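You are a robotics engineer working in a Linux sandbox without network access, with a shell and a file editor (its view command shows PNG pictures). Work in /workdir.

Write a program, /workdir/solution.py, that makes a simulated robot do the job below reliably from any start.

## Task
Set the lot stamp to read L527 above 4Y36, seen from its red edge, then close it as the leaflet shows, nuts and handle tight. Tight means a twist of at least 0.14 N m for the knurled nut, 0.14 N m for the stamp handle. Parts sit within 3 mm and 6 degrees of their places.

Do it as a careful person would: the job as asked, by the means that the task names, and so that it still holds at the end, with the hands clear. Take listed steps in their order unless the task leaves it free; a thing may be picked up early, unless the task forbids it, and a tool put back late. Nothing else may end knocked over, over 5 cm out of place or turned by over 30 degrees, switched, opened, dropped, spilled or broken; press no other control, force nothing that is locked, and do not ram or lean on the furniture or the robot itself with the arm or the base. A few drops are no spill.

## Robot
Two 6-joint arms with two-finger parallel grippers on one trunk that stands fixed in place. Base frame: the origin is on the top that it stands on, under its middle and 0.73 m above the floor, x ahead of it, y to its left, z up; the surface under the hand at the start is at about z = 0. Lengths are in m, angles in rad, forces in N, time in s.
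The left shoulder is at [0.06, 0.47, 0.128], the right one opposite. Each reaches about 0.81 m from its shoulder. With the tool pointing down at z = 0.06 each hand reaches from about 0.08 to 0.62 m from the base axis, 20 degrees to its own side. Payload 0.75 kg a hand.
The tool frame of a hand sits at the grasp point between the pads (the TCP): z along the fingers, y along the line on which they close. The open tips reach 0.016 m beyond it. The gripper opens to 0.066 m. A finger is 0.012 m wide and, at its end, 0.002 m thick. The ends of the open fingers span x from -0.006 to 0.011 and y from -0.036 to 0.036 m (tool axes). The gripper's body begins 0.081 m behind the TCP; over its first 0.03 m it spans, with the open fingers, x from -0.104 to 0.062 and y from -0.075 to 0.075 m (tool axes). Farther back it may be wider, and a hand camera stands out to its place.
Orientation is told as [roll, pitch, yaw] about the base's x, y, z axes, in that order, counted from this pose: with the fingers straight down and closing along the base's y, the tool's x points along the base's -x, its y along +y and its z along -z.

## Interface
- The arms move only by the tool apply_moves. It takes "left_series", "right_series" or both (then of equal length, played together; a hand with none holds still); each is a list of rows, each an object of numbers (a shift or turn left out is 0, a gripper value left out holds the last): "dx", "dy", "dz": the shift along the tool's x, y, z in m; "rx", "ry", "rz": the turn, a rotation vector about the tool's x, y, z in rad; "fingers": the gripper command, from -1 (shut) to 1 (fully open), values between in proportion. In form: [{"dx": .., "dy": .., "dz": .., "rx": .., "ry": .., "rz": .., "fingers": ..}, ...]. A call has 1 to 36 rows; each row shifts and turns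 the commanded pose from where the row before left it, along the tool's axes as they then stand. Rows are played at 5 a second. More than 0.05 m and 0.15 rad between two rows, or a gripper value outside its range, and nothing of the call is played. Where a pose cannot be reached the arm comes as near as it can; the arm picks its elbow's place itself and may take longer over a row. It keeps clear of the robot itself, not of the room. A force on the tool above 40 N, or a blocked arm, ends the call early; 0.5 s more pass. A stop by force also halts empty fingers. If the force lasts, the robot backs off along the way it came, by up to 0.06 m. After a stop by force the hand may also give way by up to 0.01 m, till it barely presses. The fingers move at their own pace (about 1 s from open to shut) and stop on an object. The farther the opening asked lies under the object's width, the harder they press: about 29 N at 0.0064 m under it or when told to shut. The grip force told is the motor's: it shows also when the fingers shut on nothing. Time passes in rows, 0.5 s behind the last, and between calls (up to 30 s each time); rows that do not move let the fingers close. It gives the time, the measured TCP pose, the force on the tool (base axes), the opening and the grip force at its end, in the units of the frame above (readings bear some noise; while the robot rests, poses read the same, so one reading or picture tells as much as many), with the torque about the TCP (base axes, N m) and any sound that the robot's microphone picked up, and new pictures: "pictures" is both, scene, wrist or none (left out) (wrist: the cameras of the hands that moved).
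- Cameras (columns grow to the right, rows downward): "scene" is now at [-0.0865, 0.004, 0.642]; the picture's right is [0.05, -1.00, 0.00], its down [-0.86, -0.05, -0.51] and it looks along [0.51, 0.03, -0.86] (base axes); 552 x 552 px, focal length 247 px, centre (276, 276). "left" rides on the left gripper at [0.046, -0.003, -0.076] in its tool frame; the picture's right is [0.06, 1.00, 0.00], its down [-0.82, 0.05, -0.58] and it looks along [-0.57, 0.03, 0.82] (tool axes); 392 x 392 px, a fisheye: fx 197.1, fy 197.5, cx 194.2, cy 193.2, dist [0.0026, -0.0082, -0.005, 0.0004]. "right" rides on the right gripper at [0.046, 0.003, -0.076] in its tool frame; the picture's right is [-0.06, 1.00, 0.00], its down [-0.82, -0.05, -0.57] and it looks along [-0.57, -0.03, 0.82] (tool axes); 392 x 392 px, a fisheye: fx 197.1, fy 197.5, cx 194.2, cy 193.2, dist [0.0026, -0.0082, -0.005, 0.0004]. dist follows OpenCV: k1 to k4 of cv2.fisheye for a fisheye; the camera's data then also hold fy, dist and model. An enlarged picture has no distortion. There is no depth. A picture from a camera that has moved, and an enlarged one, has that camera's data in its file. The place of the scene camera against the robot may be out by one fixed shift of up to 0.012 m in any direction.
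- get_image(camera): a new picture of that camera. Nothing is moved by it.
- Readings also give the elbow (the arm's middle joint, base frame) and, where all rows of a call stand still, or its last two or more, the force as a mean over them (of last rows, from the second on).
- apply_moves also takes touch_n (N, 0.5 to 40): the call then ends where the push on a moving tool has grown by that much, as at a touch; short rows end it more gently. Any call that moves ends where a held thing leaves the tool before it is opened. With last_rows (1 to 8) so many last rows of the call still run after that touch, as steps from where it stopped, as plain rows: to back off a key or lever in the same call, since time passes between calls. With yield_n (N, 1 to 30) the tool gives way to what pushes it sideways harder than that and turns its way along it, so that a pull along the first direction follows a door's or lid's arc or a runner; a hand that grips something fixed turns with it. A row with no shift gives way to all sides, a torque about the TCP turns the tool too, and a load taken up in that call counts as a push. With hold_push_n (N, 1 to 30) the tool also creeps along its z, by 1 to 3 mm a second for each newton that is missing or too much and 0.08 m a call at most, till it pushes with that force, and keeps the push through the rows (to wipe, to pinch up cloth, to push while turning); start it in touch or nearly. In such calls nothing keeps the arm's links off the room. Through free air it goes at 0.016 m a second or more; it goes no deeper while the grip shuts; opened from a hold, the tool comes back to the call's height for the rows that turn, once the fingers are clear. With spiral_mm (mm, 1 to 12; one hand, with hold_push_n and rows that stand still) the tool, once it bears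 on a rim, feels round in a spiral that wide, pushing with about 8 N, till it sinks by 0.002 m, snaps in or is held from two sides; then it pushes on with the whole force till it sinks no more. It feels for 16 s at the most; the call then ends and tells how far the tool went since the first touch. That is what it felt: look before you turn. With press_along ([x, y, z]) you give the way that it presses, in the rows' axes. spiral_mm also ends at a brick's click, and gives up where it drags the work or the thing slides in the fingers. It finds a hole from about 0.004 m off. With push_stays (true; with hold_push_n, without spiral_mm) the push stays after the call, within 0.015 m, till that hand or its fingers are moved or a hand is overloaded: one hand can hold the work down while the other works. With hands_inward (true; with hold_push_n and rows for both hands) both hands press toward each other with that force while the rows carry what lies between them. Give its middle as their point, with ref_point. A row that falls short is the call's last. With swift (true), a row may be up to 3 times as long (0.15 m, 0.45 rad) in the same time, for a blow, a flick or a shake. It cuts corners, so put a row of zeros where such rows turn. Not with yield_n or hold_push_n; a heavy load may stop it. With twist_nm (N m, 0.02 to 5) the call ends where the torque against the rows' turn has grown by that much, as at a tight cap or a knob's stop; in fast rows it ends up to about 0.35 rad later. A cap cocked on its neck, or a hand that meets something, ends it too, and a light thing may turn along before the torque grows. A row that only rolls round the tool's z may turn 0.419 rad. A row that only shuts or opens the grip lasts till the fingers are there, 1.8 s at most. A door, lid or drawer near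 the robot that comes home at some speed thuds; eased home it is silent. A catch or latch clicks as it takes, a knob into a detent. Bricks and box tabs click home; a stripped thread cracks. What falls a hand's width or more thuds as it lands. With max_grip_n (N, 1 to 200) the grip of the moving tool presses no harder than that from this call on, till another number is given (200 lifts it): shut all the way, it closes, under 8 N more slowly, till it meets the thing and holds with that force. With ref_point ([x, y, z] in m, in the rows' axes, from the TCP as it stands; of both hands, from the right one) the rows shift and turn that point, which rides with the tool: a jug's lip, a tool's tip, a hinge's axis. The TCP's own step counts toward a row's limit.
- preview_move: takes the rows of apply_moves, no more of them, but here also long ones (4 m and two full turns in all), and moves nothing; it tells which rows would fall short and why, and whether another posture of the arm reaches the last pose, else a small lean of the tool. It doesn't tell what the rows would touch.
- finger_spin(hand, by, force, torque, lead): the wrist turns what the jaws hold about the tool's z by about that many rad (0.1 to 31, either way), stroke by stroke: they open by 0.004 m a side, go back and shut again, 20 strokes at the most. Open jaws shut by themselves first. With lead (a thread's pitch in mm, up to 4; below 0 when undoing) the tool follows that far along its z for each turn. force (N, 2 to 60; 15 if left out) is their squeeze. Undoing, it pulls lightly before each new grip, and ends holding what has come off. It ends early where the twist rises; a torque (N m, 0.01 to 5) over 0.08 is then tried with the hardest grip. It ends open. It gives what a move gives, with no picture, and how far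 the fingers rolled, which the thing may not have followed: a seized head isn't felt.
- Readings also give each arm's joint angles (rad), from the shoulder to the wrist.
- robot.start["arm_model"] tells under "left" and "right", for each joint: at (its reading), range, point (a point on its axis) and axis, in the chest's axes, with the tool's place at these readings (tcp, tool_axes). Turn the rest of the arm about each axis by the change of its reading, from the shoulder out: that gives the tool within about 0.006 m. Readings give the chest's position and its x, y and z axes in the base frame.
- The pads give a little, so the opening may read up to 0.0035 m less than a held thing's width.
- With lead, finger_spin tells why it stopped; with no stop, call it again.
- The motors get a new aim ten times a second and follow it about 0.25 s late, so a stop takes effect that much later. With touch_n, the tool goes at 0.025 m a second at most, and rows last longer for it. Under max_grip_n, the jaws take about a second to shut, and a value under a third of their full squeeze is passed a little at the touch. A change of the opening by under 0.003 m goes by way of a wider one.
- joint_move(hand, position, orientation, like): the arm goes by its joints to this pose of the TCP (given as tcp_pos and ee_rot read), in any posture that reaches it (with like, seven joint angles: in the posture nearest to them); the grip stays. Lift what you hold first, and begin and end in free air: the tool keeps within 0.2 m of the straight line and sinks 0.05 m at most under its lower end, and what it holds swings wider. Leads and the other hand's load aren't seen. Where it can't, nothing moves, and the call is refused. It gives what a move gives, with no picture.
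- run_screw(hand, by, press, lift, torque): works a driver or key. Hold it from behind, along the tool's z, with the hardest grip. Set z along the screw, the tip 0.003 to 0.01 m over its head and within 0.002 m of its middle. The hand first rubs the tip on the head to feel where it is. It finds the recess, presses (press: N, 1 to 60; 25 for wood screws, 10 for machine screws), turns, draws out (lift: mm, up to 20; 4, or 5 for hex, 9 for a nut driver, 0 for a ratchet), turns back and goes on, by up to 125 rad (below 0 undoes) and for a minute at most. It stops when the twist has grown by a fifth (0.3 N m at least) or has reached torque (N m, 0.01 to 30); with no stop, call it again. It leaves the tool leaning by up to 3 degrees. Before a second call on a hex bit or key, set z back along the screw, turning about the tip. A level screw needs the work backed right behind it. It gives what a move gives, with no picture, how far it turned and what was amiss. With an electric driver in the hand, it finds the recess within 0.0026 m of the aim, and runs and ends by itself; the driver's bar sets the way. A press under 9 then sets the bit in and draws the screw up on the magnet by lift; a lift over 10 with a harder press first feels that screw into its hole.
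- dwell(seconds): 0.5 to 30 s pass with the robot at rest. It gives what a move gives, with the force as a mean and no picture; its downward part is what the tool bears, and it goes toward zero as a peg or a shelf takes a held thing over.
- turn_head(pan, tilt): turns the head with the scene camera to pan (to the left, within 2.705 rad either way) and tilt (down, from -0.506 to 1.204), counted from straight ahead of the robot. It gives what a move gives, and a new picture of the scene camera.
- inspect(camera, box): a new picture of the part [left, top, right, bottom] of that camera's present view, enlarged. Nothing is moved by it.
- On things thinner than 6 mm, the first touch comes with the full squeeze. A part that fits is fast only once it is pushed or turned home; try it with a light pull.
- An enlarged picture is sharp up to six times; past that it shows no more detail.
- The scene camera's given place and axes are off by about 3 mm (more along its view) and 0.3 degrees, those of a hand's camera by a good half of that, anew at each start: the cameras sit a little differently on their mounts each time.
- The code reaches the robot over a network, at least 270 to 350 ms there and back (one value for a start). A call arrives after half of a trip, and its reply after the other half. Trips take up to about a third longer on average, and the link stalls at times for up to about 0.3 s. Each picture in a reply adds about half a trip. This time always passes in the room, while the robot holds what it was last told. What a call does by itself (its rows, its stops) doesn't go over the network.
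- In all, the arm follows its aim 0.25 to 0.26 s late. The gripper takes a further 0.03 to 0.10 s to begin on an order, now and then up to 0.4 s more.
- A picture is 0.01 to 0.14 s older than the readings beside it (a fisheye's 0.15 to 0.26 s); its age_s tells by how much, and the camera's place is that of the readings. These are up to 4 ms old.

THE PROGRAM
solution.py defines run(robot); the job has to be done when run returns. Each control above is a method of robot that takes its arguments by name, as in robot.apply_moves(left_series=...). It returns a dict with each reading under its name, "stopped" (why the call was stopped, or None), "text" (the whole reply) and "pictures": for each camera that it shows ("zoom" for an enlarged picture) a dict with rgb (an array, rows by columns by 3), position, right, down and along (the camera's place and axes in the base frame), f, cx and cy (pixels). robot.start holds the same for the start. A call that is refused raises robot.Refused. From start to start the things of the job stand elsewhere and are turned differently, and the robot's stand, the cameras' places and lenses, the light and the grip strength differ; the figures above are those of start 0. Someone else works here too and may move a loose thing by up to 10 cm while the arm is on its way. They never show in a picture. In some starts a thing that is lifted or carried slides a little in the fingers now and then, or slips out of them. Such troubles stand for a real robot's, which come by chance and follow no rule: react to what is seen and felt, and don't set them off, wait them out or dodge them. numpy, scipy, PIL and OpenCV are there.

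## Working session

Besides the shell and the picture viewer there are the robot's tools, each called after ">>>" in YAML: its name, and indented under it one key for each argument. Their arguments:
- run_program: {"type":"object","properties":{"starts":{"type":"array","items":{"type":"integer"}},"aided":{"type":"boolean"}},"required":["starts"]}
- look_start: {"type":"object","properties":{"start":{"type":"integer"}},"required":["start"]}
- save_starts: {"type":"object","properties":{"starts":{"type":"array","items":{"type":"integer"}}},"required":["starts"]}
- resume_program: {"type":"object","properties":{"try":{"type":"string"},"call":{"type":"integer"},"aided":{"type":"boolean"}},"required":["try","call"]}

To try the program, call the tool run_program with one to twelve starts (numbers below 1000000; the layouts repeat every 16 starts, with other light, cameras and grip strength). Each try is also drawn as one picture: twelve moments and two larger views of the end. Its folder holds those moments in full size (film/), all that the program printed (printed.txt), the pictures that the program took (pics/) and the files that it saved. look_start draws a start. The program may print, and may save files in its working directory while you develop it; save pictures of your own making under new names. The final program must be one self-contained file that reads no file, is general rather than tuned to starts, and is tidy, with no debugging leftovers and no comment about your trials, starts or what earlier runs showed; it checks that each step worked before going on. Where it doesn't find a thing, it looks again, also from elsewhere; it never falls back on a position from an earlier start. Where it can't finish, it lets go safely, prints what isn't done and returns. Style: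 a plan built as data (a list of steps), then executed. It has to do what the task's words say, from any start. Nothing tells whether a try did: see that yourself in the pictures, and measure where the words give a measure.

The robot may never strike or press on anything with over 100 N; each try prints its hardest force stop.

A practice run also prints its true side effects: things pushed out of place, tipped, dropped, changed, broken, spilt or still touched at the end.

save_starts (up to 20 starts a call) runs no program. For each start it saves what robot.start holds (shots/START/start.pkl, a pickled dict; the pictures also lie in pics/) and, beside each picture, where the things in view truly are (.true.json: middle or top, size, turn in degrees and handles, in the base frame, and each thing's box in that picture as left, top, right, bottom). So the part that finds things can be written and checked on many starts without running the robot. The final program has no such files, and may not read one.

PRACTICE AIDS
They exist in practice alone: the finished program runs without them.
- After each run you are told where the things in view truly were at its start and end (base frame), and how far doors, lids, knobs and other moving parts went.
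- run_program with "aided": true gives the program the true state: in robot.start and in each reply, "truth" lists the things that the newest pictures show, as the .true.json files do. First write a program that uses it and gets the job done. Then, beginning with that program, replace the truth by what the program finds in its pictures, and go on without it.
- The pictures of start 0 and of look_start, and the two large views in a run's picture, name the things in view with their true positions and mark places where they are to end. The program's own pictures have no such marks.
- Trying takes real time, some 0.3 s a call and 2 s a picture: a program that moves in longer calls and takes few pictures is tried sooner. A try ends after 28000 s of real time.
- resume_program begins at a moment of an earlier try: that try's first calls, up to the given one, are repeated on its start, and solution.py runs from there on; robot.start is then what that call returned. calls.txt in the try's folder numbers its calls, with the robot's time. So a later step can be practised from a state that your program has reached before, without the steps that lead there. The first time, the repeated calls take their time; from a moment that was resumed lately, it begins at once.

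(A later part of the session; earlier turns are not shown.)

```bash
cd /workdir && cat src/c_view.py src/d_arm.py
```

```text
# ---------------------------------------------------------------- fitting shapes to pictures

def camera_pose(picture):
    axes = np.stack([picture["right"], picture["down"], picture["along"]], axis=1)
    u, _, vt = np.linalg.svd(axes)
    return pose(picture["position"], u @ vt)


def sample(image, pixels):
    """Bilinear values of an image at an array of (column, row) pairs."""
    pixels = np.asarray(pixels, np.float32)
    table = pixels.reshape(-1, pixels.shape[-2], 2)
    values = np.concatenate([cv2.remap(image, table[i:i + 30000], None, cv2.INTER_LINEAR,
                                       borderMode=cv2.BORDER_REPLICATE)
                             for i in range(0, len(table), 30000)])
    return values.reshape(pixels.shape[:-1] + image.shape[2:])


class View:
    """An undistorted picture with its camera's pose, and the pixels that can be trusted."""

    def __init__(self, picture, camera, blur=0.8):
        self.camera = camera
        self.rgb = picture["rgb"].astype(np.float32)
        self.f = picture["f"]
        self.centre = np.array([picture["cx"], picture["cy"]]) - 0.5
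        self.blur = blur
        self.smooth = cv2.GaussianBlur(self.rgb, (0, 0), blur)
        self.clear = np.zeros(self.rgb.shape[:2], np.uint8)
        self.clear[3:-3, 3:-3] = 1

    @property
    def eye(self):
        return self.camera[:3, 3]

    def project(self, points):
        local = carry(inv(self.camera), points)
        return self.centre + self.f * local[..., :2] / np.maximum(local[..., 2:], 1e-3)

    def ground(self, pixel, z):
        """The point at height z that shows at a pixel."""
        ray = self.camera[:3, :3] @ np.r_[(pixel - self.centre) / self.f, 1]
        return self.eye + ray * (z - self.eye[2]) / min(ray[2], -1e-3)

    def scale(self, point):
        """Pixels to the metre at a point."""
        return self.f / max(carry(inv(self.camera), point)[2], 0.01)

    def shows(self, pixels):
        height, width = self.clear.shape
        index = np.clip(np.rint(pixels), 0, [width - 1, height - 1]).astype(int)
        return self.clear[index[..., 1], index[..., 0]] > 0

    def blank(self, points, margin):
        """Distrust the pixels within the hull of some points."""
        hull = cv2.convexHull(np.rint(self.project(points)).clip(-3e4, 3e4).astype(np.int32))
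        cv2.fillConvexPoly(self.clear, hull, 0)
        cv2.polylines(self.clear, [hull], True, 0, int(2 * margin + 1))

    def colours(self, points):
        return sample(self.smooth, self.project(points))

    def outline(self, shape, T, others=()):
        """A shape's visible edge points in its own axes, with their pixels and edge normals."""
        points, tangents = shape.outline(carry(inv(T), self.eye))
        shown = self.shows(self.project(carry(T, points)))
        for other, where in others:
            back = inv(where)
            shown[shown] = ~other.hides(carry(back @ T, points[shown]), carry(back, self.eye), 0.8 * MM)
        points, tangents = points[shown], tangents[shown]
        pixels = self.project(carry(T, points))
        along = unit(self.project(carry(T, points + 0.1 * MM * tangents)) - pixels)
        return points, pixels, along[:, ::-1] * [-1, 1]

    def edges_across(self, pixels, normals, reach):
        """Offsets and strengths of the picture's edges along each normal."""
        steps = np.arange(-np.ceil(reach) - 2, np.ceil(reach) + 3)
        line = pixels[:, None] + steps[:, None] * normals[:, None]
        aside = 1.5 * self.blur * normals[:, None, ::-1] * [-1, 1]
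        profile = sum(sample(self.smooth, line + k * aside) for k in (-1, 0, 1)) / 3
        slope = norm(profile[:, 2:] - profile[:, :-2])
        before, here, after = slope[:, :-2], slope[:, 1:-1], slope[:, 2:]
        peak = (here > before) & (here >= after) & self.shows(line[:, 2:-2])
        offsets = steps[2:-2] + peak * 0.5 * (after - before) / np.maximum(2 * here - before - after, 1e-6)
        contrast = here * self.blur / (profile[:, 2:-2].mean(-1) + 30)
        return offsets, peak * np.clip((contrast - FAINT_EDGE) / CLEAR_EDGE, 0, 1)


FAINT_EDGE, CLEAR_EDGE = 0.03, 0.10


class Fit:
    """A shape's pose as fitted, what the picture alone tells of it, and how well it matched."""

    def __init__(self, T, information=None, match=0.0, count=0):
        self.pose, self.information, self.match, self.count = T, information, match, count


def uncrowded(pixels, normals, distance):
    """False for edge points with a second, parallel edge too near to be told apart."""
    pairs = cKDTree(pixels).query_pairs(3 * distance, output_type="ndarray")
    a, b = pairs.T
    across = np.abs(np.sum((pixels[b] - pixels[a]) * normals[a], axis=1))
    parallel = np.abs(np.sum(normals[a] * normals[b], axis=1)) > 0.995
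    alone = np.ones(len(pixels), bool)
    alone[pairs[parallel & (across > 0.25 * distance) & (across < distance)].ravel()] = False
    return alone


def refine(view, shape, start, spread, others=(), reach=4.0, prior=None):
    """Pull a shape onto the picture's edges; spread says how far it may be from the prior pose."""
    T, prior = start, start if prior is None else prior
    stiffness = np.diag(np.asarray(spread, float) ** -2.0) if np.ndim(spread) == 1 else np.linalg.inv(spread)
    fine = 0.7 * view.blur
    for width in np.geomspace(max(reach / 2, fine), fine, 4).tolist() + [fine]:
        points, pixels, normals = view.outline(shape, T, others)
        if len(points) < 12:
            return Fit(T)
        offsets, strength = view.edges_across(pixels, normals, 2.5 * width)
        trust = np.where(uncrowded(pixels, normals, 3.5 * view.blur), 1, 0.15)
        rows = np.arange(len(points))
        for _ in range(4):
            world = carry(T, points)
            now = view.project(world)
            misses = offsets - np.sum((now - pixels) * normals, axis=1)[:, None]
            weights = strength / (1 + (misses / (1.5 * width)) ** 2) ** 2
            best = weights.argmax(1)
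            miss, weight = misses[rows, best], weights[rows, best]
            pull = np.stack([np.sum((view.project(world + 1e-5 * axis) - now) * normals, axis=1)
                             for axis in (X, Y, Z)], axis=1) / 1e-5
            jacobian = np.hstack([pull, np.cross(world - T[:3, 3], pull)])
            weighted = jacobian.T * (trust * weight / (2 * width) ** 2)
            information = weighted @ jacobian
            T = nudged(T, np.linalg.solve(information + stiffness, weighted @ miss - stiffness @ gap(T, prior)))
    return Fit(T, information, np.average(weight, weights=trust), len(points))


def sweep(view, shape, poses, reach, others=(), keep=1):
    """The best matches of a shape's outline, each pose being slid up to reach across the picture."""
    middle = carry(poses[0], shape.middle)
    scale = view.scale(middle)
    shrink = min(1.0, 1 / (scale * 0.45 * shape.spacing))
    slide = int(np.ceil(reach * scale * shrink))
    outlines = [view.outline(shape, T, others)[1:] for T in poses]
    if min(len(pixels) for pixels, _ in outlines) < 12:
        return []
    everything = np.concatenate([pixels for pixels, _ in outlines])
    corner = everything.min(0) - (slide + 2) / shrink
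    width, height = (np.ptp(everything, axis=0) * shrink + 2 * slide + 6).astype(int)
    grid = corner + np.stack(np.meshgrid(np.arange(width), np.arange(height)), axis=-1) / shrink
    patch = sum(sample(view.smooth, grid + np.array(o) / shrink) for o in itertools.product((-0.3, 0.3), repeat=2))
    patch = np.log(patch / 4 + 30)
    slopes = np.stack([cv2.Sobel(patch, -1, 1, 0), cv2.Sobel(patch, -1, 0, 1)], axis=-1) / 4
    power = np.sqrt(np.sum(slopes ** 2, axis=(-1, -2))) + 1e-6
    shown = view.shows(grid)
    maps = []
    for angle in np.arange(12) * np.pi / 12:
        agree = (norm(slopes @ np.float32([np.cos(angle), np.sin(angle)])) / power) ** 8
        support = np.where(shown, agree * power ** 2 / (power ** 2 + 0.15 ** 2), np.float32(0.2))
        maps.append(cv2.GaussianBlur(support, (0, 0), 0.6))
    windows = np.lib.stride_tricks.sliding_window_view(np.stack(maps), (2 * slide + 1,) * 2, axis=(1, 2))
    found = []
    for T, (pixels, normals) in zip(poses, outlines):
        column, row = (np.rint((pixels - corner) * shrink).astype(int) - slide).T
        way = np.rint(np.arctan2(normals[:, 1], normals[:, 0]) * 12 / np.pi).astype(int) % 12
        score = windows[way, row, column].mean(0)
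        middle = carry(T, shape.middle)
        for v, u in np.argwhere((score == ndimage.maximum_filter(score, 7)) & (score > 0.85 * score.max())):
            there = view.ground(view.project(middle) + (np.array([u, v]) - slide) / shrink, middle[2])
            found.append((score[v, u], pose(there - middle) @ T))
    return sorted(found, key=lambda entry: -entry[0])[:keep]


# ---------------------------------------------------------------- the arms

DOWN = np.diag([-1.0, 1.0, -1.0])
FULL_OPENING = 0.066


class Setback(Exception):
    """A step did not go as meant; it can be tried again after a fresh look."""


class Snug(Setback):
    """A turn ended because the twist grew."""


def pointing(position, yaw, lean=(0, 0, 0)):
    return pose(position, rot(lean) @ rot(yaw * Z) @ DOWN)


class Linkage:
    """The kinematics of one arm, from the model that the robot gives of itself."""

    JOINTS = [0, 1, 3, 4, 5, 6]

    def __init__(self, model, chest):
        self.axes = unit(np.array(model["axis"])[self.JOINTS])
        self.points = np.array(model["point"])[self.JOINTS] + chest
        self.limits = np.array(model["range"])[self.JOINTS]
        self.tool = pose(model["tcp"] + chest, Rotation.from_matrix(np.array(model["tool_axes"]).T).as_matrix())
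        self.tool, self.points, self.axes = self.chain(-np.array(model["at"])[self.JOINTS])
        self.shoulder, elbow, wrist = self.points[[1, 2, 4]]
        self.upper, self.fore = elbow - self.shoulder, wrist - elbow
        self.wrist = carry(inv(self.tool), wrist)

    def chain(self, q):
        T, points, axes = np.eye(4), [], []
        for angle, point, axis in zip(q, self.points, self.axes):
            points.append(carry(T, point))
            axes.append(T[:3, :3] @ axis)
            turn = rot(angle * axis)
            T = T @ pose(point - turn @ point, turn)
        return T @ self.tool, np.array(points), np.array(axes)

    def forward(self, q):
        return self.chain(q)[0]

    def jacobian(self, q, point=None):
        T, points, axes = self.chain(q)
        return np.hstack([np.cross(axes, (T[:3, 3] if point is None else point) - points), axes]).T

    def slack(self, T):
        """How much farther the wrist could be stretched from the shoulder."""
        return norm(self.upper) + norm(self.fore) - norm(carry(T, self.wrist) - self.shoulder)

    def rough(self, T):
        """The elbow-up joint angles for a tool pose, in closed form."""
        x, y, z = carry(T, self.wrist) - self.shoulder
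        a, b, span = norm(self.upper), norm(self.fore), norm([x, y, z])
        rise = np.arctan2(z, np.hypot(x, y))
        upper = rise + np.arccos(np.clip((a * a + span * span - b * b) / (2 * a * span), -1, 1))
        fore = rise - np.arccos(np.clip((b * b + span * span - a * a) / (2 * b * span), -1, 1))
        q = np.zeros(6)
        q[0] = np.arctan2(y, x) * np.sign(self.axes[0, 2])
        q[1] = np.arctan2(self.upper[2], self.upper[0]) - upper
        q[2] = np.arctan2(self.fore[2], self.fore[0]) - fore - q[1]
        along = unit(self.fore)
        basis = np.stack([along, Y, np.cross(along, Y)], axis=1)
        arm = rot(q[0] * self.axes[0]) @ rot((q[1] + q[2]) * Y)
        hand = basis.T @ arm.T @ T[:3, :3] @ self.tool[:3, :3].T @ basis
        q[3] = np.arctan2(hand[1, 0], -hand[2, 0]) * np.sign(self.axes[3] @ along)
        q[4] = np.arccos(np.clip(hand[0, 0], -1, 1))
        q[5] = np.arctan2(hand[0, 1], hand[0, 2]) * np.sign(self.axes[5] @ along)
        return q

    def inverse(self, T):
        q = self.rough(T)
        for _ in range(2):
            jacobian = self.jacobian(q)
            q += np.linalg.solve(jacobian.T @ jacobian + 1e-5 * np.eye(6), jacobian.T @ gap(T, self.forward(q)))
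        return q


class Friction:
    """Tracks by how much each joint's command has to lead it: an offset and a half-width."""

    USUAL = np.array([2.5, 15, 6.3, 2.2, 3.4, 2.6]) * 1e-3

    def __init__(self):
        self.state = np.c_[np.zeros(6), self.USUAL]
        self.doubt = np.array([np.diag([8e-3, 0.2 * width]) ** 2 for width in self.state[:, 1]])

    def lead(self, direction, reach):
        offset, width = self.state.T.copy()
        offset[1] -= 0.05 * (reach - 0.35)
        width[1] += 0.02 * (reach - 0.35)
        return offset + direction * width

    def forget(self, amount):
        self.doubt[:, 0, 0] += np.square(amount)
        self.doubt[:, 1, 1] += np.square(np.minimum(amount, 0.5e-3))

    def learn(self, direction, reach, seen):
        surprise = seen - self.lead(direction, reach)
        for j in np.flatnonzero(direction):
            row = np.array([1, direction[j]])
            gain = self.doubt[j] @ row / (row @ self.doubt[j] @ row + 1.6e-3 ** 2)
            self.state[j] += gain * surprise[j]
            self.doubt[j] -= np.outer(gain, row @ self.doubt[j])
        self.state[:, 1] = self.state[:, 1].clip(0.4 * self.USUAL, 1.5 * self.USUAL + 5e-3)


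class Arm:
    """One arm with its camera. Poses are true ones: the readings mended by the calibration."""

    def __init__(self, robot, name):
        self.robot, self.name = robot, name
        start = robot.start
        self.links = Linkage(start["arm_model"][name], np.array(start["chest position"]))
        self.friction = Friction()
        self.offsets = np.zeros(6)
        self.take(start)
        self.command, self.command_known = self.reading, False
        self.lens = start["pictures"][name]
        self.read_mount = self.seen_mount = self.mount = inv(self.reading) @ camera_pose(self.lens)
        self.mount_doubt = 1.5 * MM

    def take(self, reply):
        def value(key):
            return np.array(reply[f"{self.name}_{key}"])

        self.reply = reply
        self.reading = pose(value("tcp_pos"), Rotation.from_euler("xyz", value("ee_rot")).as_matrix() @ DOWN)
        self.opening, self.twist = float(value("gripper_width")), value("wrist_torque")[2]
        self.q = self.links.inverse(self.reading)

    @property
    def tool(self):
        return self.links.forward(self.q + self.offsets)

    def joints_for(self, T):
        return self.links.inverse(T) - self.offsets

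    def reach_at(self, q):
        return norm((self.links.chain(q)[1][4] - self.links.shoulder)[:2])

    def reaches(self, T, margin=1.0):
        q = self.links.rough(T) - self.offsets
        low, high = self.links.limits.T
        return (self.links.slack(T) > 0.012 * margin and abs(q[3]) < 2.2 and q[4] > 0.25
                and np.all((q > low + 0.1 * margin) & (q < high - 0.1 * margin)))

    def send(self, commands, opening=None, rest=0, **options):
        """Play commanded poses as rows, then rest for some rows."""
        rows = []
        for target in commands:
            start, way = self.command, gap(target, self.command)
            count = int(max(norm(way[:3]) / 0.048, norm(way[3:]) / 0.145)) + 1
            for i in range(count):
                following = nudged(start, way * (i + 1) / count)
                step = inv(self.command) @ following
                rows.append(dict(zip(("dx", "dy", "dz", "rx", "ry", "rz"), map(float, gap(step, np.eye(4))))))
                self.command = following
        rows += [{} for _ in range(rest)]
        if opening is not None:
            rows[0]["fingers"] = float(np.clip(2 * opening / FULL_OPENING - 1, -1, 1))
        for i in range(0, len(rows), 36):
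            self.take(self.robot.apply_moves(**{f"{self.name}_series": rows[i:i + 36]}, **options))
            if self.reply["stopped"]:
                self.command, self.command_known = self.reading, False
                self.friction.forget(0.01)
                trouble = Snug if "torque grew" in str(self.reply["stopped"]) else Setback
                raise trouble(f"the {self.name} arm {self.reply['stopped']}")

    def renew_command(self):
        """Rows count from the commanded pose; where that is not known, set it anew."""
        if not self.command_known:
            T = self.reading
            angles = Rotation.from_matrix(T[:3, :3] @ DOWN).as_euler("xyz")
            self.take(self.robot.joint_move(hand=self.name, position=T[:3, 3].tolist(), orientation=angles.tolist()))
            self.command, self.command_known = T, True

    def drive(self, postures, free=True, rest=1, **options):
        """Follow joint postures, with the command leading each joint by its friction."""
        start = last = self.q
        direction, commands = np.zeros(6), []
        for q in postures:
            moving = np.abs(q - last) > 0.6e-3
            direction, last = np.where(moving, np.sign(q - last), direction), np.where(moving, q, last)
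            aim = last + self.friction.lead(direction, self.reach_at(q))
            commands.append(self.links.forward(aim))
        self.send(commands, rest=rest, **options)
        travel = np.abs(last - start)
        self.friction.forget(np.minimum(0.7e-3 + 0.02 * travel.max(), 4e-3) * (direction != 0))
        if free and self.command_known:
            stuck = (travel > 1.2e-3) & (np.abs(self.q - start) < 0.3 * travel)
            self.friction.learn(direction, self.reach_at(self.q), aim - self.q + 3e-3 * stuck * direction)

    def line(self, target, step=0.015, start=None):
        start = self.tool if start is None else start
        way = gap(target, start)
        count = int(max(norm(way[:3]) / step, norm(way[3:]) / 0.1)) + 1
        shares = np.r_[0.15, np.arange(1, count + 1)] / count
        return [nudged(start, way * share) for share in shares]

    def follow(self, poses, **options):
        self.drive([self.joints_for(T) for T in poses], **options)

    def go(self, target, step=0.015, **options):
        self.follow(self.line(target, step), **options)

    def settle(self, target, within=0.8 * MM, tries=3):
        for _ in range(tries):
            miss = gap(target, self.tool)
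            if norm(miss[:2]) < within and abs(miss[2]) < 1.5 * within and norm(miss[3:]) < 0.7 * DEG:
                break
            self.follow([target])

    def trim(self, point, miss):
        """Shift a point of the tool a little sideways, and turn it, with the fine wrist joints alone."""
        change, level = np.zeros(6), [0, 1, 5]
        change[3:] = np.linalg.solve(self.links.jacobian(self.q, point)[level, 3:], miss[level])
        self.drive([self.q + change], rest=0)

    def set_fingers(self, opening, **options):
        self.send([], opening=opening, rest=2, **options)

    def zoom(self, points, margin=8):
        """An enlarged picture of this hand's camera that frames the given points."""
        local = carry(inv(self.tool @ self.mount), points)
        off_axis = np.minimum(np.arctan2(norm(local[:, :2]), local[:, 2]), 52 * DEG)
        pixels = [self.lens["cx"], self.lens["cy"]] + self.lens["f"] * unit(local[:, :2]) * off_axis[:, None]
        size = len(self.lens["rgb"])
        half = np.clip(np.ptp(pixels, axis=0).max() / 2 + margin, size / 10, 0.31 * size)
        middle = np.clip((pixels.min(0) + pixels.max(0)) / 2, 0.07 * size + half, 0.93 * size - half)
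        box = [int(v) for v in np.r_[middle - half, middle + half]]
        picture = self.robot.inspect(camera=self.name, box=box)["pictures"]["zoom"]
        self.reading = camera_pose(picture) @ inv(self.read_mount)
        self.q = self.links.inverse(self.reading)
        return picture

    def look(self, points):
        picture = self.zoom(points)
        view = View(picture, self.tool @ self.mount, blur=1.0 if picture["f"] < 700 else 1.3)
        for finger in Fingers(self.opening).skin([16, -42]) + Fingers(self.opening).skin([-42, -50, -56, -65]):
            view.blank(carry(self.tool, finger), 3 + 0.004 * view.f)
        return view

    def find_fingers(self):
        """Tell from the fingers' silhouette where the camera sits on its mount."""
        fingers = Fingers(self.opening)
        view = View(self.zoom(carry(self.tool, fingers.points)), self.read_mount, blur=1.0)
        view.smooth = np.minimum(view.smooth, 110)
        spread = [2 * MM] * 3 + [1e-4] * 3
        starts = [pose(np.array(shift) * MM) for shift in itertools.product((-2, 2), repeat=3)]
        fit = max((refine(view, fingers, T, spread, reach=0.03 * view.f, prior=np.eye(4)) for T in starts),
                  key=lambda fit: fit.match)
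        if fit.match > 0.6:
            self.seen_mount = self.mount = inv(fit.pose) @ self.read_mount
            self.mount_doubt = 0.3 * MM
        return fit.match > 0.6

    def viewing(self, point, distance, yaw, lean=(0, 0, 0), ahead=12 * DEG):
        """The tool pose from which the camera has a point at that distance, ahead of straight below it."""
        T = pointing([0, 0, 0], yaw, lean)
        return pose(point - carry(T, self.mount[:3, 3] + distance * rot(-ahead * Y) @ Z)) @ T

    def bearing(self, point):
        x, y = point[:2] - self.links.shoulder[:2]
        return np.arctan2(y, x)

    def calibrate(self, sightings, prior, spread):
        """Find the joints' offsets and the camera's place from fits of one thing at rest; gives its pose."""
        doubt = np.r_[np.array([2, 2, 2, 3, 3, 4]) * DEG, [self.mount_doubt] * 3, [0.2 * DEG] * 3, spread]
        floor = np.diag([0.25 * MM] * 3 + [0.12 * DEG] * 3) ** 2
        seen = [(q, inv(camera) @ fit.pose,
                 np.linalg.cholesky(np.linalg.inv(np.linalg.inv(fit.information) + floor)).T)
                for q, camera, fit in sightings]

        def unpack(x):
            x = x * doubt
            return x[:6], nudged(np.eye(4), x[6:12]) @ self.seen_mount, nudged(prior, x[12:])

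        def misses(x):
            offsets, mount, T = unpack(x)
            return np.concatenate([x] + [weight @ gap(self.links.forward(q + offsets) @ mount @ local, T)
                                         for q, local, weight in seen])

        result = least_squares(misses, np.zeros(18), loss="soft_l1", f_scale=3, max_nfev=15)
        self.offsets, self.mount, T = unpack(result.x)
        return T, np.sqrt(np.mean(result.fun[18:] ** 2))
```

```bash
cd /workdir && cat src/e_bench.py src/e_signs.py src/f_survey.py
```

```text
# ---------------------------------------------------------------- the things on the bench

PAD = np.array([3.8, 0, 11]) * MM
UPRIGHT, ANY_WAY = (0, 0, 0), range(0, 360, 30)


class Kind:
    """A sort of part: its shape, how it can rest, where it is held, and how it goes into the stamp."""

    def __init__(self, name, shape, rests, bulk, width=(), hold=(), ways=(), turns=(0,),
                 lead_in=0, thread=0, pitch=0):
        self.name, self.shape = name, shape
        self.bulk = bulk                           # the share of its height at which most of it shows
        self.width = np.array(width) * MM          # across its x and y, where it is held
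        self.hold = np.array(hold) * MM            # the point that goes between the fingers
        self.turns = np.array(turns) * DEG         # the turns that leave it looking the same
        self.lead_in = lead_in * MM                # how high over its seat it first meets the stamp
        self.thread = thread * MM                  # how high over its seat it has to be turned from
        self.pitch = pitch * MM / (2 * np.pi)      # how far it sinks for each radian
        self.round = len(turns) > 2
        points = shape.points[::3]
        self.skin = np.r_[points, points[points[:, 2] < shape.low[2] + 1e-6] * [1, 1, 0]]
        self.rests = [(self.laid(rot(np.array(tilt) * DEG)), np.array(yaws) * DEG) for tilt, yaws in rests]
        self.grips = np.array([self.grip(way * DEG, lean * DEG) for way in ways for lean in range(0, 360, 15)])

    def laid(self, axes):
        """The pose with these axes in which the part touches the ground."""
        return pose(-(self.skin @ axes[2]).min() * Z, axes)

    def grip(self, way, lean):
        """The part's pose in the tool's axes, for fingers that close in some direction and lean about it."""
        across = rot(way * Z) @ X
        along = rot(lean * across) @ -Z
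        axes = np.stack([np.cross(across, along), across, along], axis=1)
        return inv(pose(self.hold - axes @ PAD, axes))

    def span(self, grip):
        """The part's width between the fingers."""
        return self.width[np.abs(grip[..., 1, :2]).argmax(-1)]


FRAMES = Kind("frame", FRAME, [(UPRIGHT, range(0, 180, 3))], bulk=0.3)
TYPES = Kind("type", TYPE, [(UPRIGHT, range(0, 180, 10)), ((90, 0, 0), range(0, 360, 10)),
                            ((0, 90, 0), range(0, 360, 10)), ((180, 0, 0), range(0, 180, 10))],
             bulk=0.65, width=(18, 22), hold=(0, 0, 21.5), ways=(0, 90, 180, 270), lead_in=12.5)
PLATES = Kind("back plate", PLATE, [(UPRIGHT, range(0, 180, 3))], bulk=0.2, width=(26, 26),
              hold=(0, 0, 14), ways=ANY_WAY, turns=(0, 180), lead_in=18.5)
NUTS = Kind("nut", NUT, [(UPRIGHT, [0]), ((0, 90, 0), range(0, 360, 12))], bulk=0.5, width=(22, 22),
            hold=(0, 0, 8), ways=ANY_WAY, turns=ANY_WAY, lead_in=12.5, thread=6, pitch=1)
HANDLES = Kind("handle", HANDLE, [(UPRIGHT, [0]), ((0, 82, 0), range(0, 360, 10))], bulk=0.55, width=(38, 38),
               hold=(0, 0, 41), ways=ANY_WAY, turns=ANY_WAY, lead_in=11.5, thread=5, pitch=1.25)


class Place(collections.namedtuple("Place", "kind position sign", defaults=[None])):
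    """Where a part belongs, in millimetres along the frame's axes."""

    def poses(self, frame):
        return [frame.pose @ flat(np.array(self.position) * MM, turn) for turn in self.kind.turns]


def tilt_of(T):
    return angle_between(T[:3, 2], Z)


class Thing:
    """A part as last seen."""

    def __init__(self, kind, T, sign=None):
        self.kind, self.shape, self.sign = kind, kind.shape, sign
        self.scouted = False                       # whether a hand's camera has had a look at it
        self.seat = None                           # once it is fitted, its pose in the frame's axes
        self.thread_left = kind.thread
        self.place(T)

    def __str__(self):
        return f"{self.kind.name} {self.sign}" if self.sign else self.kind.name

    def place(self, T):
        """Note a new pose; a round thing that lies is given the one with its y axis level."""
        if self.kind.round and 40 * DEG < tilt_of(T) < 140 * DEG:
            level = unit(np.cross(Z, T[:3, 2]))
            T = pose(T[:3, 3], np.stack([np.cross(level, T[:3, 2]), level, T[:3, 2]], axis=1))
        self.pose = T

    @property
    def middle(self):
        return carry(self.pose, self.shape.middle)


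class Bench:
    """All that is known to stand on the bench."""

    def __init__(self):
        self.things, self.boards, self.fixtures, self.robot_parts = [], [], [], [(MAST, np.eye(4))]
        self.frame = None

    def bodies(self, skip=()):
        return [(thing.shape, thing.pose) for thing in self.things if thing not in skip]

    def bodies_near(self, point, skip=(), reach=0.17):
        return [(shape, T) for shape, T in self.bodies(skip) if norm(T[:3, 3] - point) < reach]

    @property
    def stamp(self):
        return [thing for thing in self.things if thing.seat is not None]

    @property
    def loose(self):
        return [thing for thing in self.things if thing.seat is None]

    @property
    def cover(self):
        """The part of the stamp that shows best from above."""
        return next((thing for thing in self.stamp if thing.kind is PLATES), self.frame)

    def move_stamp(self, part, T):
        """Note where the stamp stands, from the pose of one of its parts."""
        T = T @ inv(part.seat)
        for thing in self.stamp:
            thing.pose = T @ thing.seat

    def shift(self, by):
        """Move all that only the head has seen."""
        self.boards, self.fixtures = ([(shape, pose(by) @ T) for shape, T in bodies]
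                                      for bodies in (self.boards, self.fixtures))
        for thing in self.loose:
            thing.pose = pose(by) @ thing.pose

    def room(self, points, skip=(), most=0.04):
        """How far each point lies from everything that stands on the bench, up to most."""
        room = np.full(len(points), most)
        fixed = [body for body in self.boards + self.fixtures + self.robot_parts if body[0] not in skip]
        for shape, T in self.bodies(skip) + fixed:
            corners = carry(T, shape.corners)
            near = np.all((points > corners.min(0) - most) & (points < corners.max(0) + most), axis=1)
            if near.any():
                room[near] = np.minimum(room[near], shape.distance(carry(inv(T), points[near])))
        return room

    def floor_at(self, point, skip=()):
        """The height of whatever a thing at this place would rest on."""
        column = np.c_[np.tile(point[:2], (41, 1)), np.arange(41) * MM]
        return column[self.room(column, skip) < 0.5 * MM, 2].max(initial=0)

    def height_near(self, points, skip=(), reach=0.14):
        """The top of the tallest loose thing that stands, or may have been moved, under some points."""
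        return max([0.04] + [carry(T, shape.corners)[:, 2].max() for shape, T in self.bodies(skip)
                             if norm(points[:, :2] - T[:2, 3]).min() < reach + shape.high[0]])


# ---------------------------------------------------------------- telling the parts in a picture

SIGN_ART = {"L5274Y": """
    .##+........ .+########.. ...+####+... .#########+. ......###+.. ##+......##+
    .##+........ .+########.. ..########.. .#########+. .....+###+.. +##.....+##+
    .##+........ .+##........ .+##+..+##+. .......+##+. .....####+.. .##+....##+.
    .##+........ .+##........ .+##....##+. .......+#+.. ....##+##+.. .+##+..+##..
    .##+........ .+##........ ........##+. ......+##... ...+#+.##+.. ..##+..##+..
    .##+........ .+#######+.. .......+##.. ......##+... ...##..##+.. ..+##+###...
    .##+........ .+########.. ......+##+.. .....+##.... ..##+..##+.. ...+####+...
    .##+........ .+++...+##+. .....+##+... .....##+.... .+#+...##+.. ....###+....
    .##+........ ........###. ....###+.... ....+##..... .##....##+.. ....+##+....
    .##+........ ........###. ...###+..... ....##+..... +##########+ ....+##.....
    .##+........ .+++....###. ..###+...... ...+##+..... +##########+ ....+##.....
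    .###........ .###+..+##+. .+##+....... ...+##...... ......+##+.. ....+##.....
    .##########+ .+########.. .#########+. ...###...... .......##+.. ....+##.....
    .##########+ ..+#####+... .##########. ...###...... .......##+.. ....+##.....
""", "3689M": """
    ...#####+... ...+####+... ..+######... ..+#####+... ............
    ..########.. ..+#######.. .+###++###.. .+###+###+.. ###.....+##+
    .###...+##.. ..##+..+##+. .###...+##.. .###...###.. ###+....###+
    .+++...+##+. .+##........ .###...+##+. .##+....##+. ####....###+
    .......+##.. .+##........ .+##...+##.. .##+....##+. ##+#...+#+#+
    ......+##+.. .##+.+##+... ..###++##+.. .##+...+##+. ##+#+..##+#+
    ....+###+... .#########.. ...#####+... .###+..###+. ##.#+..#++#+
    ....+####+.. .###+..+##+. .+##+.+###.. ..########+. ##.##.+#.+#+
    .......+##+. .###....###. .##+....##+. ...+##+.##+. ##.+#+##.+#+
    ........##+. .###....###. .##+....##+. ........##+. ##..###+.+#+
    .##+....##+. .+##....###. .##+....##+. ..++...+##.. ##..###..+#+
    .###...+##+. ..##+..+##+. .###...+##+. .+##..+##+.. ##..+##..+#+
    .+########.. ..+#######.. .+#######+.. ..#######... ++...+....+.
    ..+#####+... ...+####+... ...+####+... ...+###+.... ............
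"""}


def sign_template(rows):
    """An underlined sign as printed on a type's back, at two pixels to the millimetre."""
    ink = np.pad([[".+#".index(mark) for mark in row] for row in rows + [mark * 12 for mark in "..+#"]], [(1,), (2,)])
    return -cv2.GaussianBlur(cv2.resize(ink.astype(np.float32), None, fx=2, fy=2), (0, 0), 0.7)


SIGNS = {sign: sign_template(art.split()[i::len(signs)]) for signs, art in SIGN_ART.items()
         for i, sign in enumerate(signs)}
LEGIBLE = 0.75
GOOD_MATCH = {FRAME: 0.4, TYPE: 0.38, PLATE: 0.38, NUT: 0.35, HANDLE: 0.25, STUD: 0.35}


def read_sign(view, T):
    """How well the back of a type matches a sign, that sign, and the pose in which it reads upright."""
    if unit(view.eye - T[:3, 3]) @ T[:3, 2] < 0.35:
        return 0, None, T
    back = np.dstack(np.broadcast_arrays(np.arange(-9.75, 10, 0.5), np.arange(11.75, -12, -0.5)[:, None], 28)) * MM
    readings = []
    for turn in np.arange(4) * 90 * DEG:
        turned = T @ flat([0, 0, 0], turn)
        face = cv2.GaussianBlur(view.colours(carry(turned, back)).mean(-1), (0, 0), 0.7)
        face /= cv2.blur(cv2.morphologyEx(face, cv2.MORPH_CLOSE, np.ones((11, 11))), (5, 5)) + 1
        for sign, template in SIGNS.items():
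            _, score, _, (column, row) = cv2.minMaxLoc(cv2.matchTemplate(face, template, cv2.TM_CCOEFF_NORMED))
            readings.append((score, sign, turned @ pose(np.array([column - 4, 4 - row, 0]) * 0.5 * MM)))
    return max(readings, key=lambda reading: reading[0])


def spread_in(axes, shifts, turns):
    """A covariance of poses, from standard deviations in millimetres and degrees along some axes."""
    root = np.kron(np.eye(2), axes[:3, :3]) * np.r_[np.array(shifts) * MM, np.array(turns) * DEG]
    return root @ root.T


def at_rest(height=1.0, lean=0.3):
    return spread_in(np.eye(3), (4, 4, height), (lean, lean, 5))


def measure(view, shape, guesses, reach, spread, others=(), keep=2):
    """The best fit of a shape near any of the guessed poses."""
    wide = max(4, 1.2 * MM * view.scale(carry(guesses[0], shape.middle)))
    fits = [refine(view, shape, T, spread, others, wide) for _, T in sweep(view, shape, guesses, reach, others, keep)]
    fit = max(fits, key=lambda fit: fit.match, default=Fit(guesses[0]))
    return refine(view, shape, fit.pose, spread, others) if fit.match else fit


def recognise(view, kind, pixel, floor, reach, spread, others=()):
    """The part of some kind that shows near a pixel, in whichever way it rests, and how sure that is."""
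    found = []
    for rest, yaws in kind.rests:
        top = carry(rest, kind.shape.middle) * [1, 1, 0] + carry(rest, kind.shape.corners)[:, 2].max() * kind.bulk * Z
        there = view.ground(pixel, floor + top[2])
        guesses = [flat(there, yaw) @ pose(-top) @ rest for yaw in yaws]
        fit = measure(view, kind.shape, guesses, reach, spread, others, keep=3)
        score, sign, T = read_sign(view, fit.pose) if kind is TYPES else (0, None, None)
        if score > LEGIBLE:
            fit = refine(view, TYPE, T, spread, others)
            found.append((Thing(kind, fit.pose, sign), fit.match + score))
            if tilt_of(T) < 20 * DEG and fit.match > GOOD_MATCH[TYPE]:
                break
        else:
            found.append((Thing(kind, fit.pose), fit.match))
    return max(found, key=lambda entry: entry[1])


# ---------------------------------------------------------------- the view from the head

BENCH_LOW, BENCH_HIGH = np.array([-0.08, -0.74]), np.array([0.80, 0.74])
OVERHEAD_SCALE = 1800


def lens_matrix(picture):
    return np.array([[picture["f"], 0, picture["cx"] - 0.5], [0, picture["f"], picture["cy"] - 0.5], [0, 0, 1]])


def overhead(robot):
    """Enlarged pictures of the whole bench, joined into one as if the head looked straight down."""
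    wide = robot.turn_head(pan=0, tilt=0.95)["pictures"]["scene"]
    camera = pose(wide["position"], np.stack([-Y, -X, -Z], axis=1))
    cy, cx = (BENCH_HIGH - camera[:2, 3]) * OVERHEAD_SCALE
    height, width = ((BENCH_HIGH - BENCH_LOW) * OVERHEAD_SCALE).astype(int)
    joined = dict(f=camera[2, 3] * OVERHEAD_SCALE, cx=cx, cy=cy)

    def warped(picture, image, how=cv2.INTER_CUBIC):
        turn = camera[:3, :3].T @ camera_pose(picture)[:3, :3]
        return cv2.warpPerspective(image, lens_matrix(joined) @ turn @ np.linalg.inv(lens_matrix(picture)),
                                   (width, height), flags=how)

    backdrop = warped(wide, wide["rgb"])
    joined["rgb"] = backdrop.astype(np.float32)
    size = len(wide["rgb"])
    spots = np.array([(x, y, 0) for x in np.arange(-0.04, 0.79, 0.02) for y in np.arange(-0.68, 0.69, 0.02)
                      if x > 0.12 or abs(y) < 0.42])
    pixels = View(wide, camera_pose(wide)).project(spots).clip(0, size - 1)
    stride = size // 6 - 2
    for corner in np.unique((pixels - pixels.min(0)) // stride, axis=0) * stride + pixels.min(0):
        left, top = np.minimum(corner, size - size // 6).astype(int).tolist()
        tile = robot.inspect(camera="scene", box=[left, top, left + size // 6, top + size // 6])["pictures"]["zoom"]
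        inside = warped(tile, np.pad(np.ones((size - 6, size - 6), np.uint8), 3), cv2.INTER_NEAREST) > 0
        colours = warped(tile, tile["rgb"])[inside]
        joined["rgb"][inside] = colours * (backdrop[inside].mean(0) / colours.mean(0))
    return View(joined, camera)


class Survey:
    """One look over the bench. Warmth is a colour scale: 0 on the bench top, -1 on grey, over 0 on wood and brass."""

    def __init__(self, view, shoulders, shift):
        self.view = view
        logs = np.log(cv2.GaussianBlur(view.rgb, (0, 0), 1.3) + 4)
        height, width = view.clear.shape
        middle = np.s_[height // 4::8, width // 6:-width // 6:8]
        red, green, blue = np.moveaxis(logs, -1, 0)
        warmth, redness = (tint - np.median(tint[middle]) for tint in (red - blue, red - green))
        grey = -np.percentile(warmth[middle], 5)
        self.warmth, self.redness = warmth / grey, redness / grey
        self.tint = View(dict(rgb=np.dstack([100 * np.exp(self.warmth.clip(-1, 0.6)) - 30] * 3), f=view.f,
                              cx=view.centre[0] + 0.5, cy=view.centre[1] + 0.5), view.camera, blur=1.5)
        self.place_camera(shoulders)
        self.view.camera = self.tint.camera = pose(shift) @ view.camera
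        self.top = self.bench_top()
        stump = MAST.points[MAST.points[:, 2] < 0.06]
        self.open = (self.top > 0) & ~self.silhouette(np.r_[stump, stump - 0.3 * X])
        for shoulder in shoulders:
            for part in (ARM_BASE.points[:, 2] < 0.01, norm(ARM_BASE.points[:, :2]) < 0.1):
                self.open &= ~self.silhouette(ARM_BASE.points[part] + shoulder * [1, 1, 0])

    def place_camera(self, shoulders):
        """Mend the camera's given place by the arms' foot plates, which stand where the shoulders are."""
        feet = Lines([ARM_FOOT * [1, np.sign(y), 1] + [x, y, 0] for x, y, _ in shoulders], spacing=4)
        spread = spread_in(np.eye(3), (10, 10, 8), (0.05, 0.05, 0.4))
        fit = measure(self.tint, feet, [pose(z * MM * Z) for z in (0, -5, 5, -10, 10)], 0.025, spread)
        if fit.match > 0.5:
            self.view.camera = self.tint.camera = inv(fit.pose) @ self.view.camera

    def bench_top(self):
        _, labels, stats, _ = cv2.connectedComponentsWithStats(np.uint8(self.share(self.warmth > -0.3, 25) > 0.97))
        top = np.zeros(labels.shape, np.uint8)
        largest = np.uint8(labels == 1 + stats[1:, cv2.CC_STAT_AREA].argmax())
        cv2.fillConvexPoly(top, cv2.convexHull(cv2.findNonZero(largest)), 1)
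        return np.uint8(self.share(top, 18) > 0.01)

    @staticmethod
    def share(mask, size):
        """The share of a mask within squares of some millimetres."""
        return cv2.blur(np.float32(mask), (int(size * MM * OVERHEAD_SCALE) | 1,) * 2)

    def patches(self, mask, size, least, apart):
        """The pixels round which a mask is densest, the best first."""
        density = self.share(self.share(mask & self.open, size), size / 3)
        for _ in range(30):
            _, best, _, pixel = cv2.minMaxLoc(density)
            if best < least:
                break
            yield np.array(pixel, float)
            cv2.circle(density, pixel, int(apart * MM * OVERHEAD_SCALE), 0, -1)

    def silhouette(self, points, margin=0):
        mask = np.zeros(self.top.shape, np.uint8)
        hull = cv2.convexHull(np.rint(self.view.project(points)).astype(np.int32))
        cv2.fillConvexPoly(mask, hull, 1)
        cv2.polylines(mask, [hull], True, 1, 2 * margin + 1)
        return mask > 0

    def bare(self, covered):
        """The part of a white or grey thing's silhouette in which nothing warmer shows."""
        return covered & (self.warmth < np.percentile(self.warmth[covered], 25) + 0.25)

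    def outlined(self, shape, point, reach):
        """Fit a flat outline that stands about square to the robot."""
        guesses = [flat(point * [1, 1, 0], yaw * DEG) for yaw in sorted(np.arange(-15, 16, 1.5), key=abs)]
        return measure(self.tint, shape, guesses, reach, at_rest(0.1, 0.02), keep=3)

    def fixtures(self):
        """The wall behind the bench and the leaflet, whose drawings are left out of the picture from here on."""
        far_edge = self.view.ground(np.array([self.top.shape[1] / 2, self.top.any(1).argmax()]), 0)
        found = [(WALL, pose(far_edge))]
        for pixel in itertools.islice(self.patches(self.warmth < -0.5, 180, 0.7, 200), 1):
            fit = self.outlined(LEAFLET_FOOT, self.view.ground(pixel, 0) - 0.1 * X, 0.22)
            fit = self.outlined(LEAFLET_FOOT, fit.pose[:3, 3], 0.02)
            if fit.match > 0.4:
                found.append((LEAFLET, fit.pose @ LEAFLET_LEAN))
                sheet = self.silhouette(carry(fit.pose @ LEAFLET_LEAN, LEAFLET.corners[:4]), 2)
                self.open &= ~self.bare(sheet) & (self.share(sheet, 50) < 0.999)
        return found

    def boards(self):
        fits = [self.outlined(BOARD, self.view.ground(pixel, 0), 0.06)
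                for pixel in itertools.islice(self.patches(self.warmth > 0.12, 270, 0.35, 260), 2)]
        boards = [fit.pose for fit in fits if fit.match > 0.3]
        boards.sort(key=lambda T: -measure(self.view, RAILS, [T], 0.003, at_rest(0.1, 0.02)).match)
        return [(BOARD, T) for T in boards] + [(RAILS, T) for T in boards[:1]]

    def find(self, kind, pixel, reach, bench):
        """Recognise a part at the height of what lies under it."""
        loose = [thing for thing in bench.loose if thing.kind is not PLATES]
        floor = bench.floor_at(self.view.ground(pixel, 0.004 + kind.bulk * kind.shape.high[2]), loose + [RAILS])
        spread = at_rest(4, 4) if kind is PLATES else at_rest(0.5)
        return recognise(self.view, kind, pixel, floor * (kind is not FRAMES), reach, spread)

    def red_edge(self, T):
        strip = np.c_[np.linspace(-70, 70, 30), np.full(30, -44.5), np.full(30, 13)] * MM
        return np.mean(sample(self.redness, self.view.project(carry(T, strip))) > 0.3)

    def greys(self):
        return itertools.islice(self.patches(self.warmth < -0.6, 75, 0.5, 85), 4)

    def frame(self, bench, stamp):
        fits = []
        for pixel in self.greys():
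            T = self.find(FRAMES, pixel, 0.05, bench)[0].pose
            for turned in (T, T @ flat([0, -2.9 * MM, 0], np.pi)):
                fitted = [(thing.shape, turned @ thing.seat) for thing in stamp[1:]]
                fit = measure(self.view, FRAME, [turned], 0.005, at_rest(0.5), fitted)
                if fit.match > 0.35 and self.red_edge(fit.pose) > 0.25:
                    fits.append(fit)
        return [Thing(FRAMES, fit.pose) for fit in sorted(fits, key=lambda fit: -fit.match)]

    def marks(self, kind):
        """Where a kind's colour shows; the size and density of its patches; how far off their middle it may be."""
        if kind is PLATES:
            return self.warmth < -0.6, 70, 0.5, 0.05
        if kind is HANDLES:
            return (self.redness > 0.25) & (self.redness > 0.3 * self.warmth), 30, 0.6, 0.025
        if kind is NUTS:
            return (self.warmth > 0.65) & (self.redness < 0.5 * self.warmth), 18, 0.25, 0.012
        return self.warmth < -0.3, 17, 0.5, 0.018

    def parts(self, kind, bench):
        """The parts of one kind, apart from the things already on the bench, the surest first."""
        colour, size, least, reach = self.marks(kind)
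        free = np.ones(self.top.shape, bool)
        for thing in bench.things:
            covered = self.silhouette(carry(thing.pose, thing.shape.points), 3)
            free &= ~(self.bare(covered) if thing.kind in (FRAMES, PLATES) and kind is not PLATES else covered)
        parts = []
        for _ in range(2):
            pixels = self.patches(free & colour, size, least, 1.3 * size)
            found = [self.find(kind, pixel, reach, bench) for pixel in pixels]
            for thing, sureness in sorted(found, key=lambda entry: -entry[1]):
                points = carry(thing.pose, thing.shape.points)
                covered = self.silhouette(points)
                if (sureness > GOOD_MATCH[kind.shape] and bench.room(thing.middle[None])[0] > 0
                        and (colour & free)[covered].mean() > 0.6 * least):
                    parts.append(thing)
                    free &= ~covered
                    if kind is not PLATES:
                        self.view.blank(points, 2)
        return parts
```

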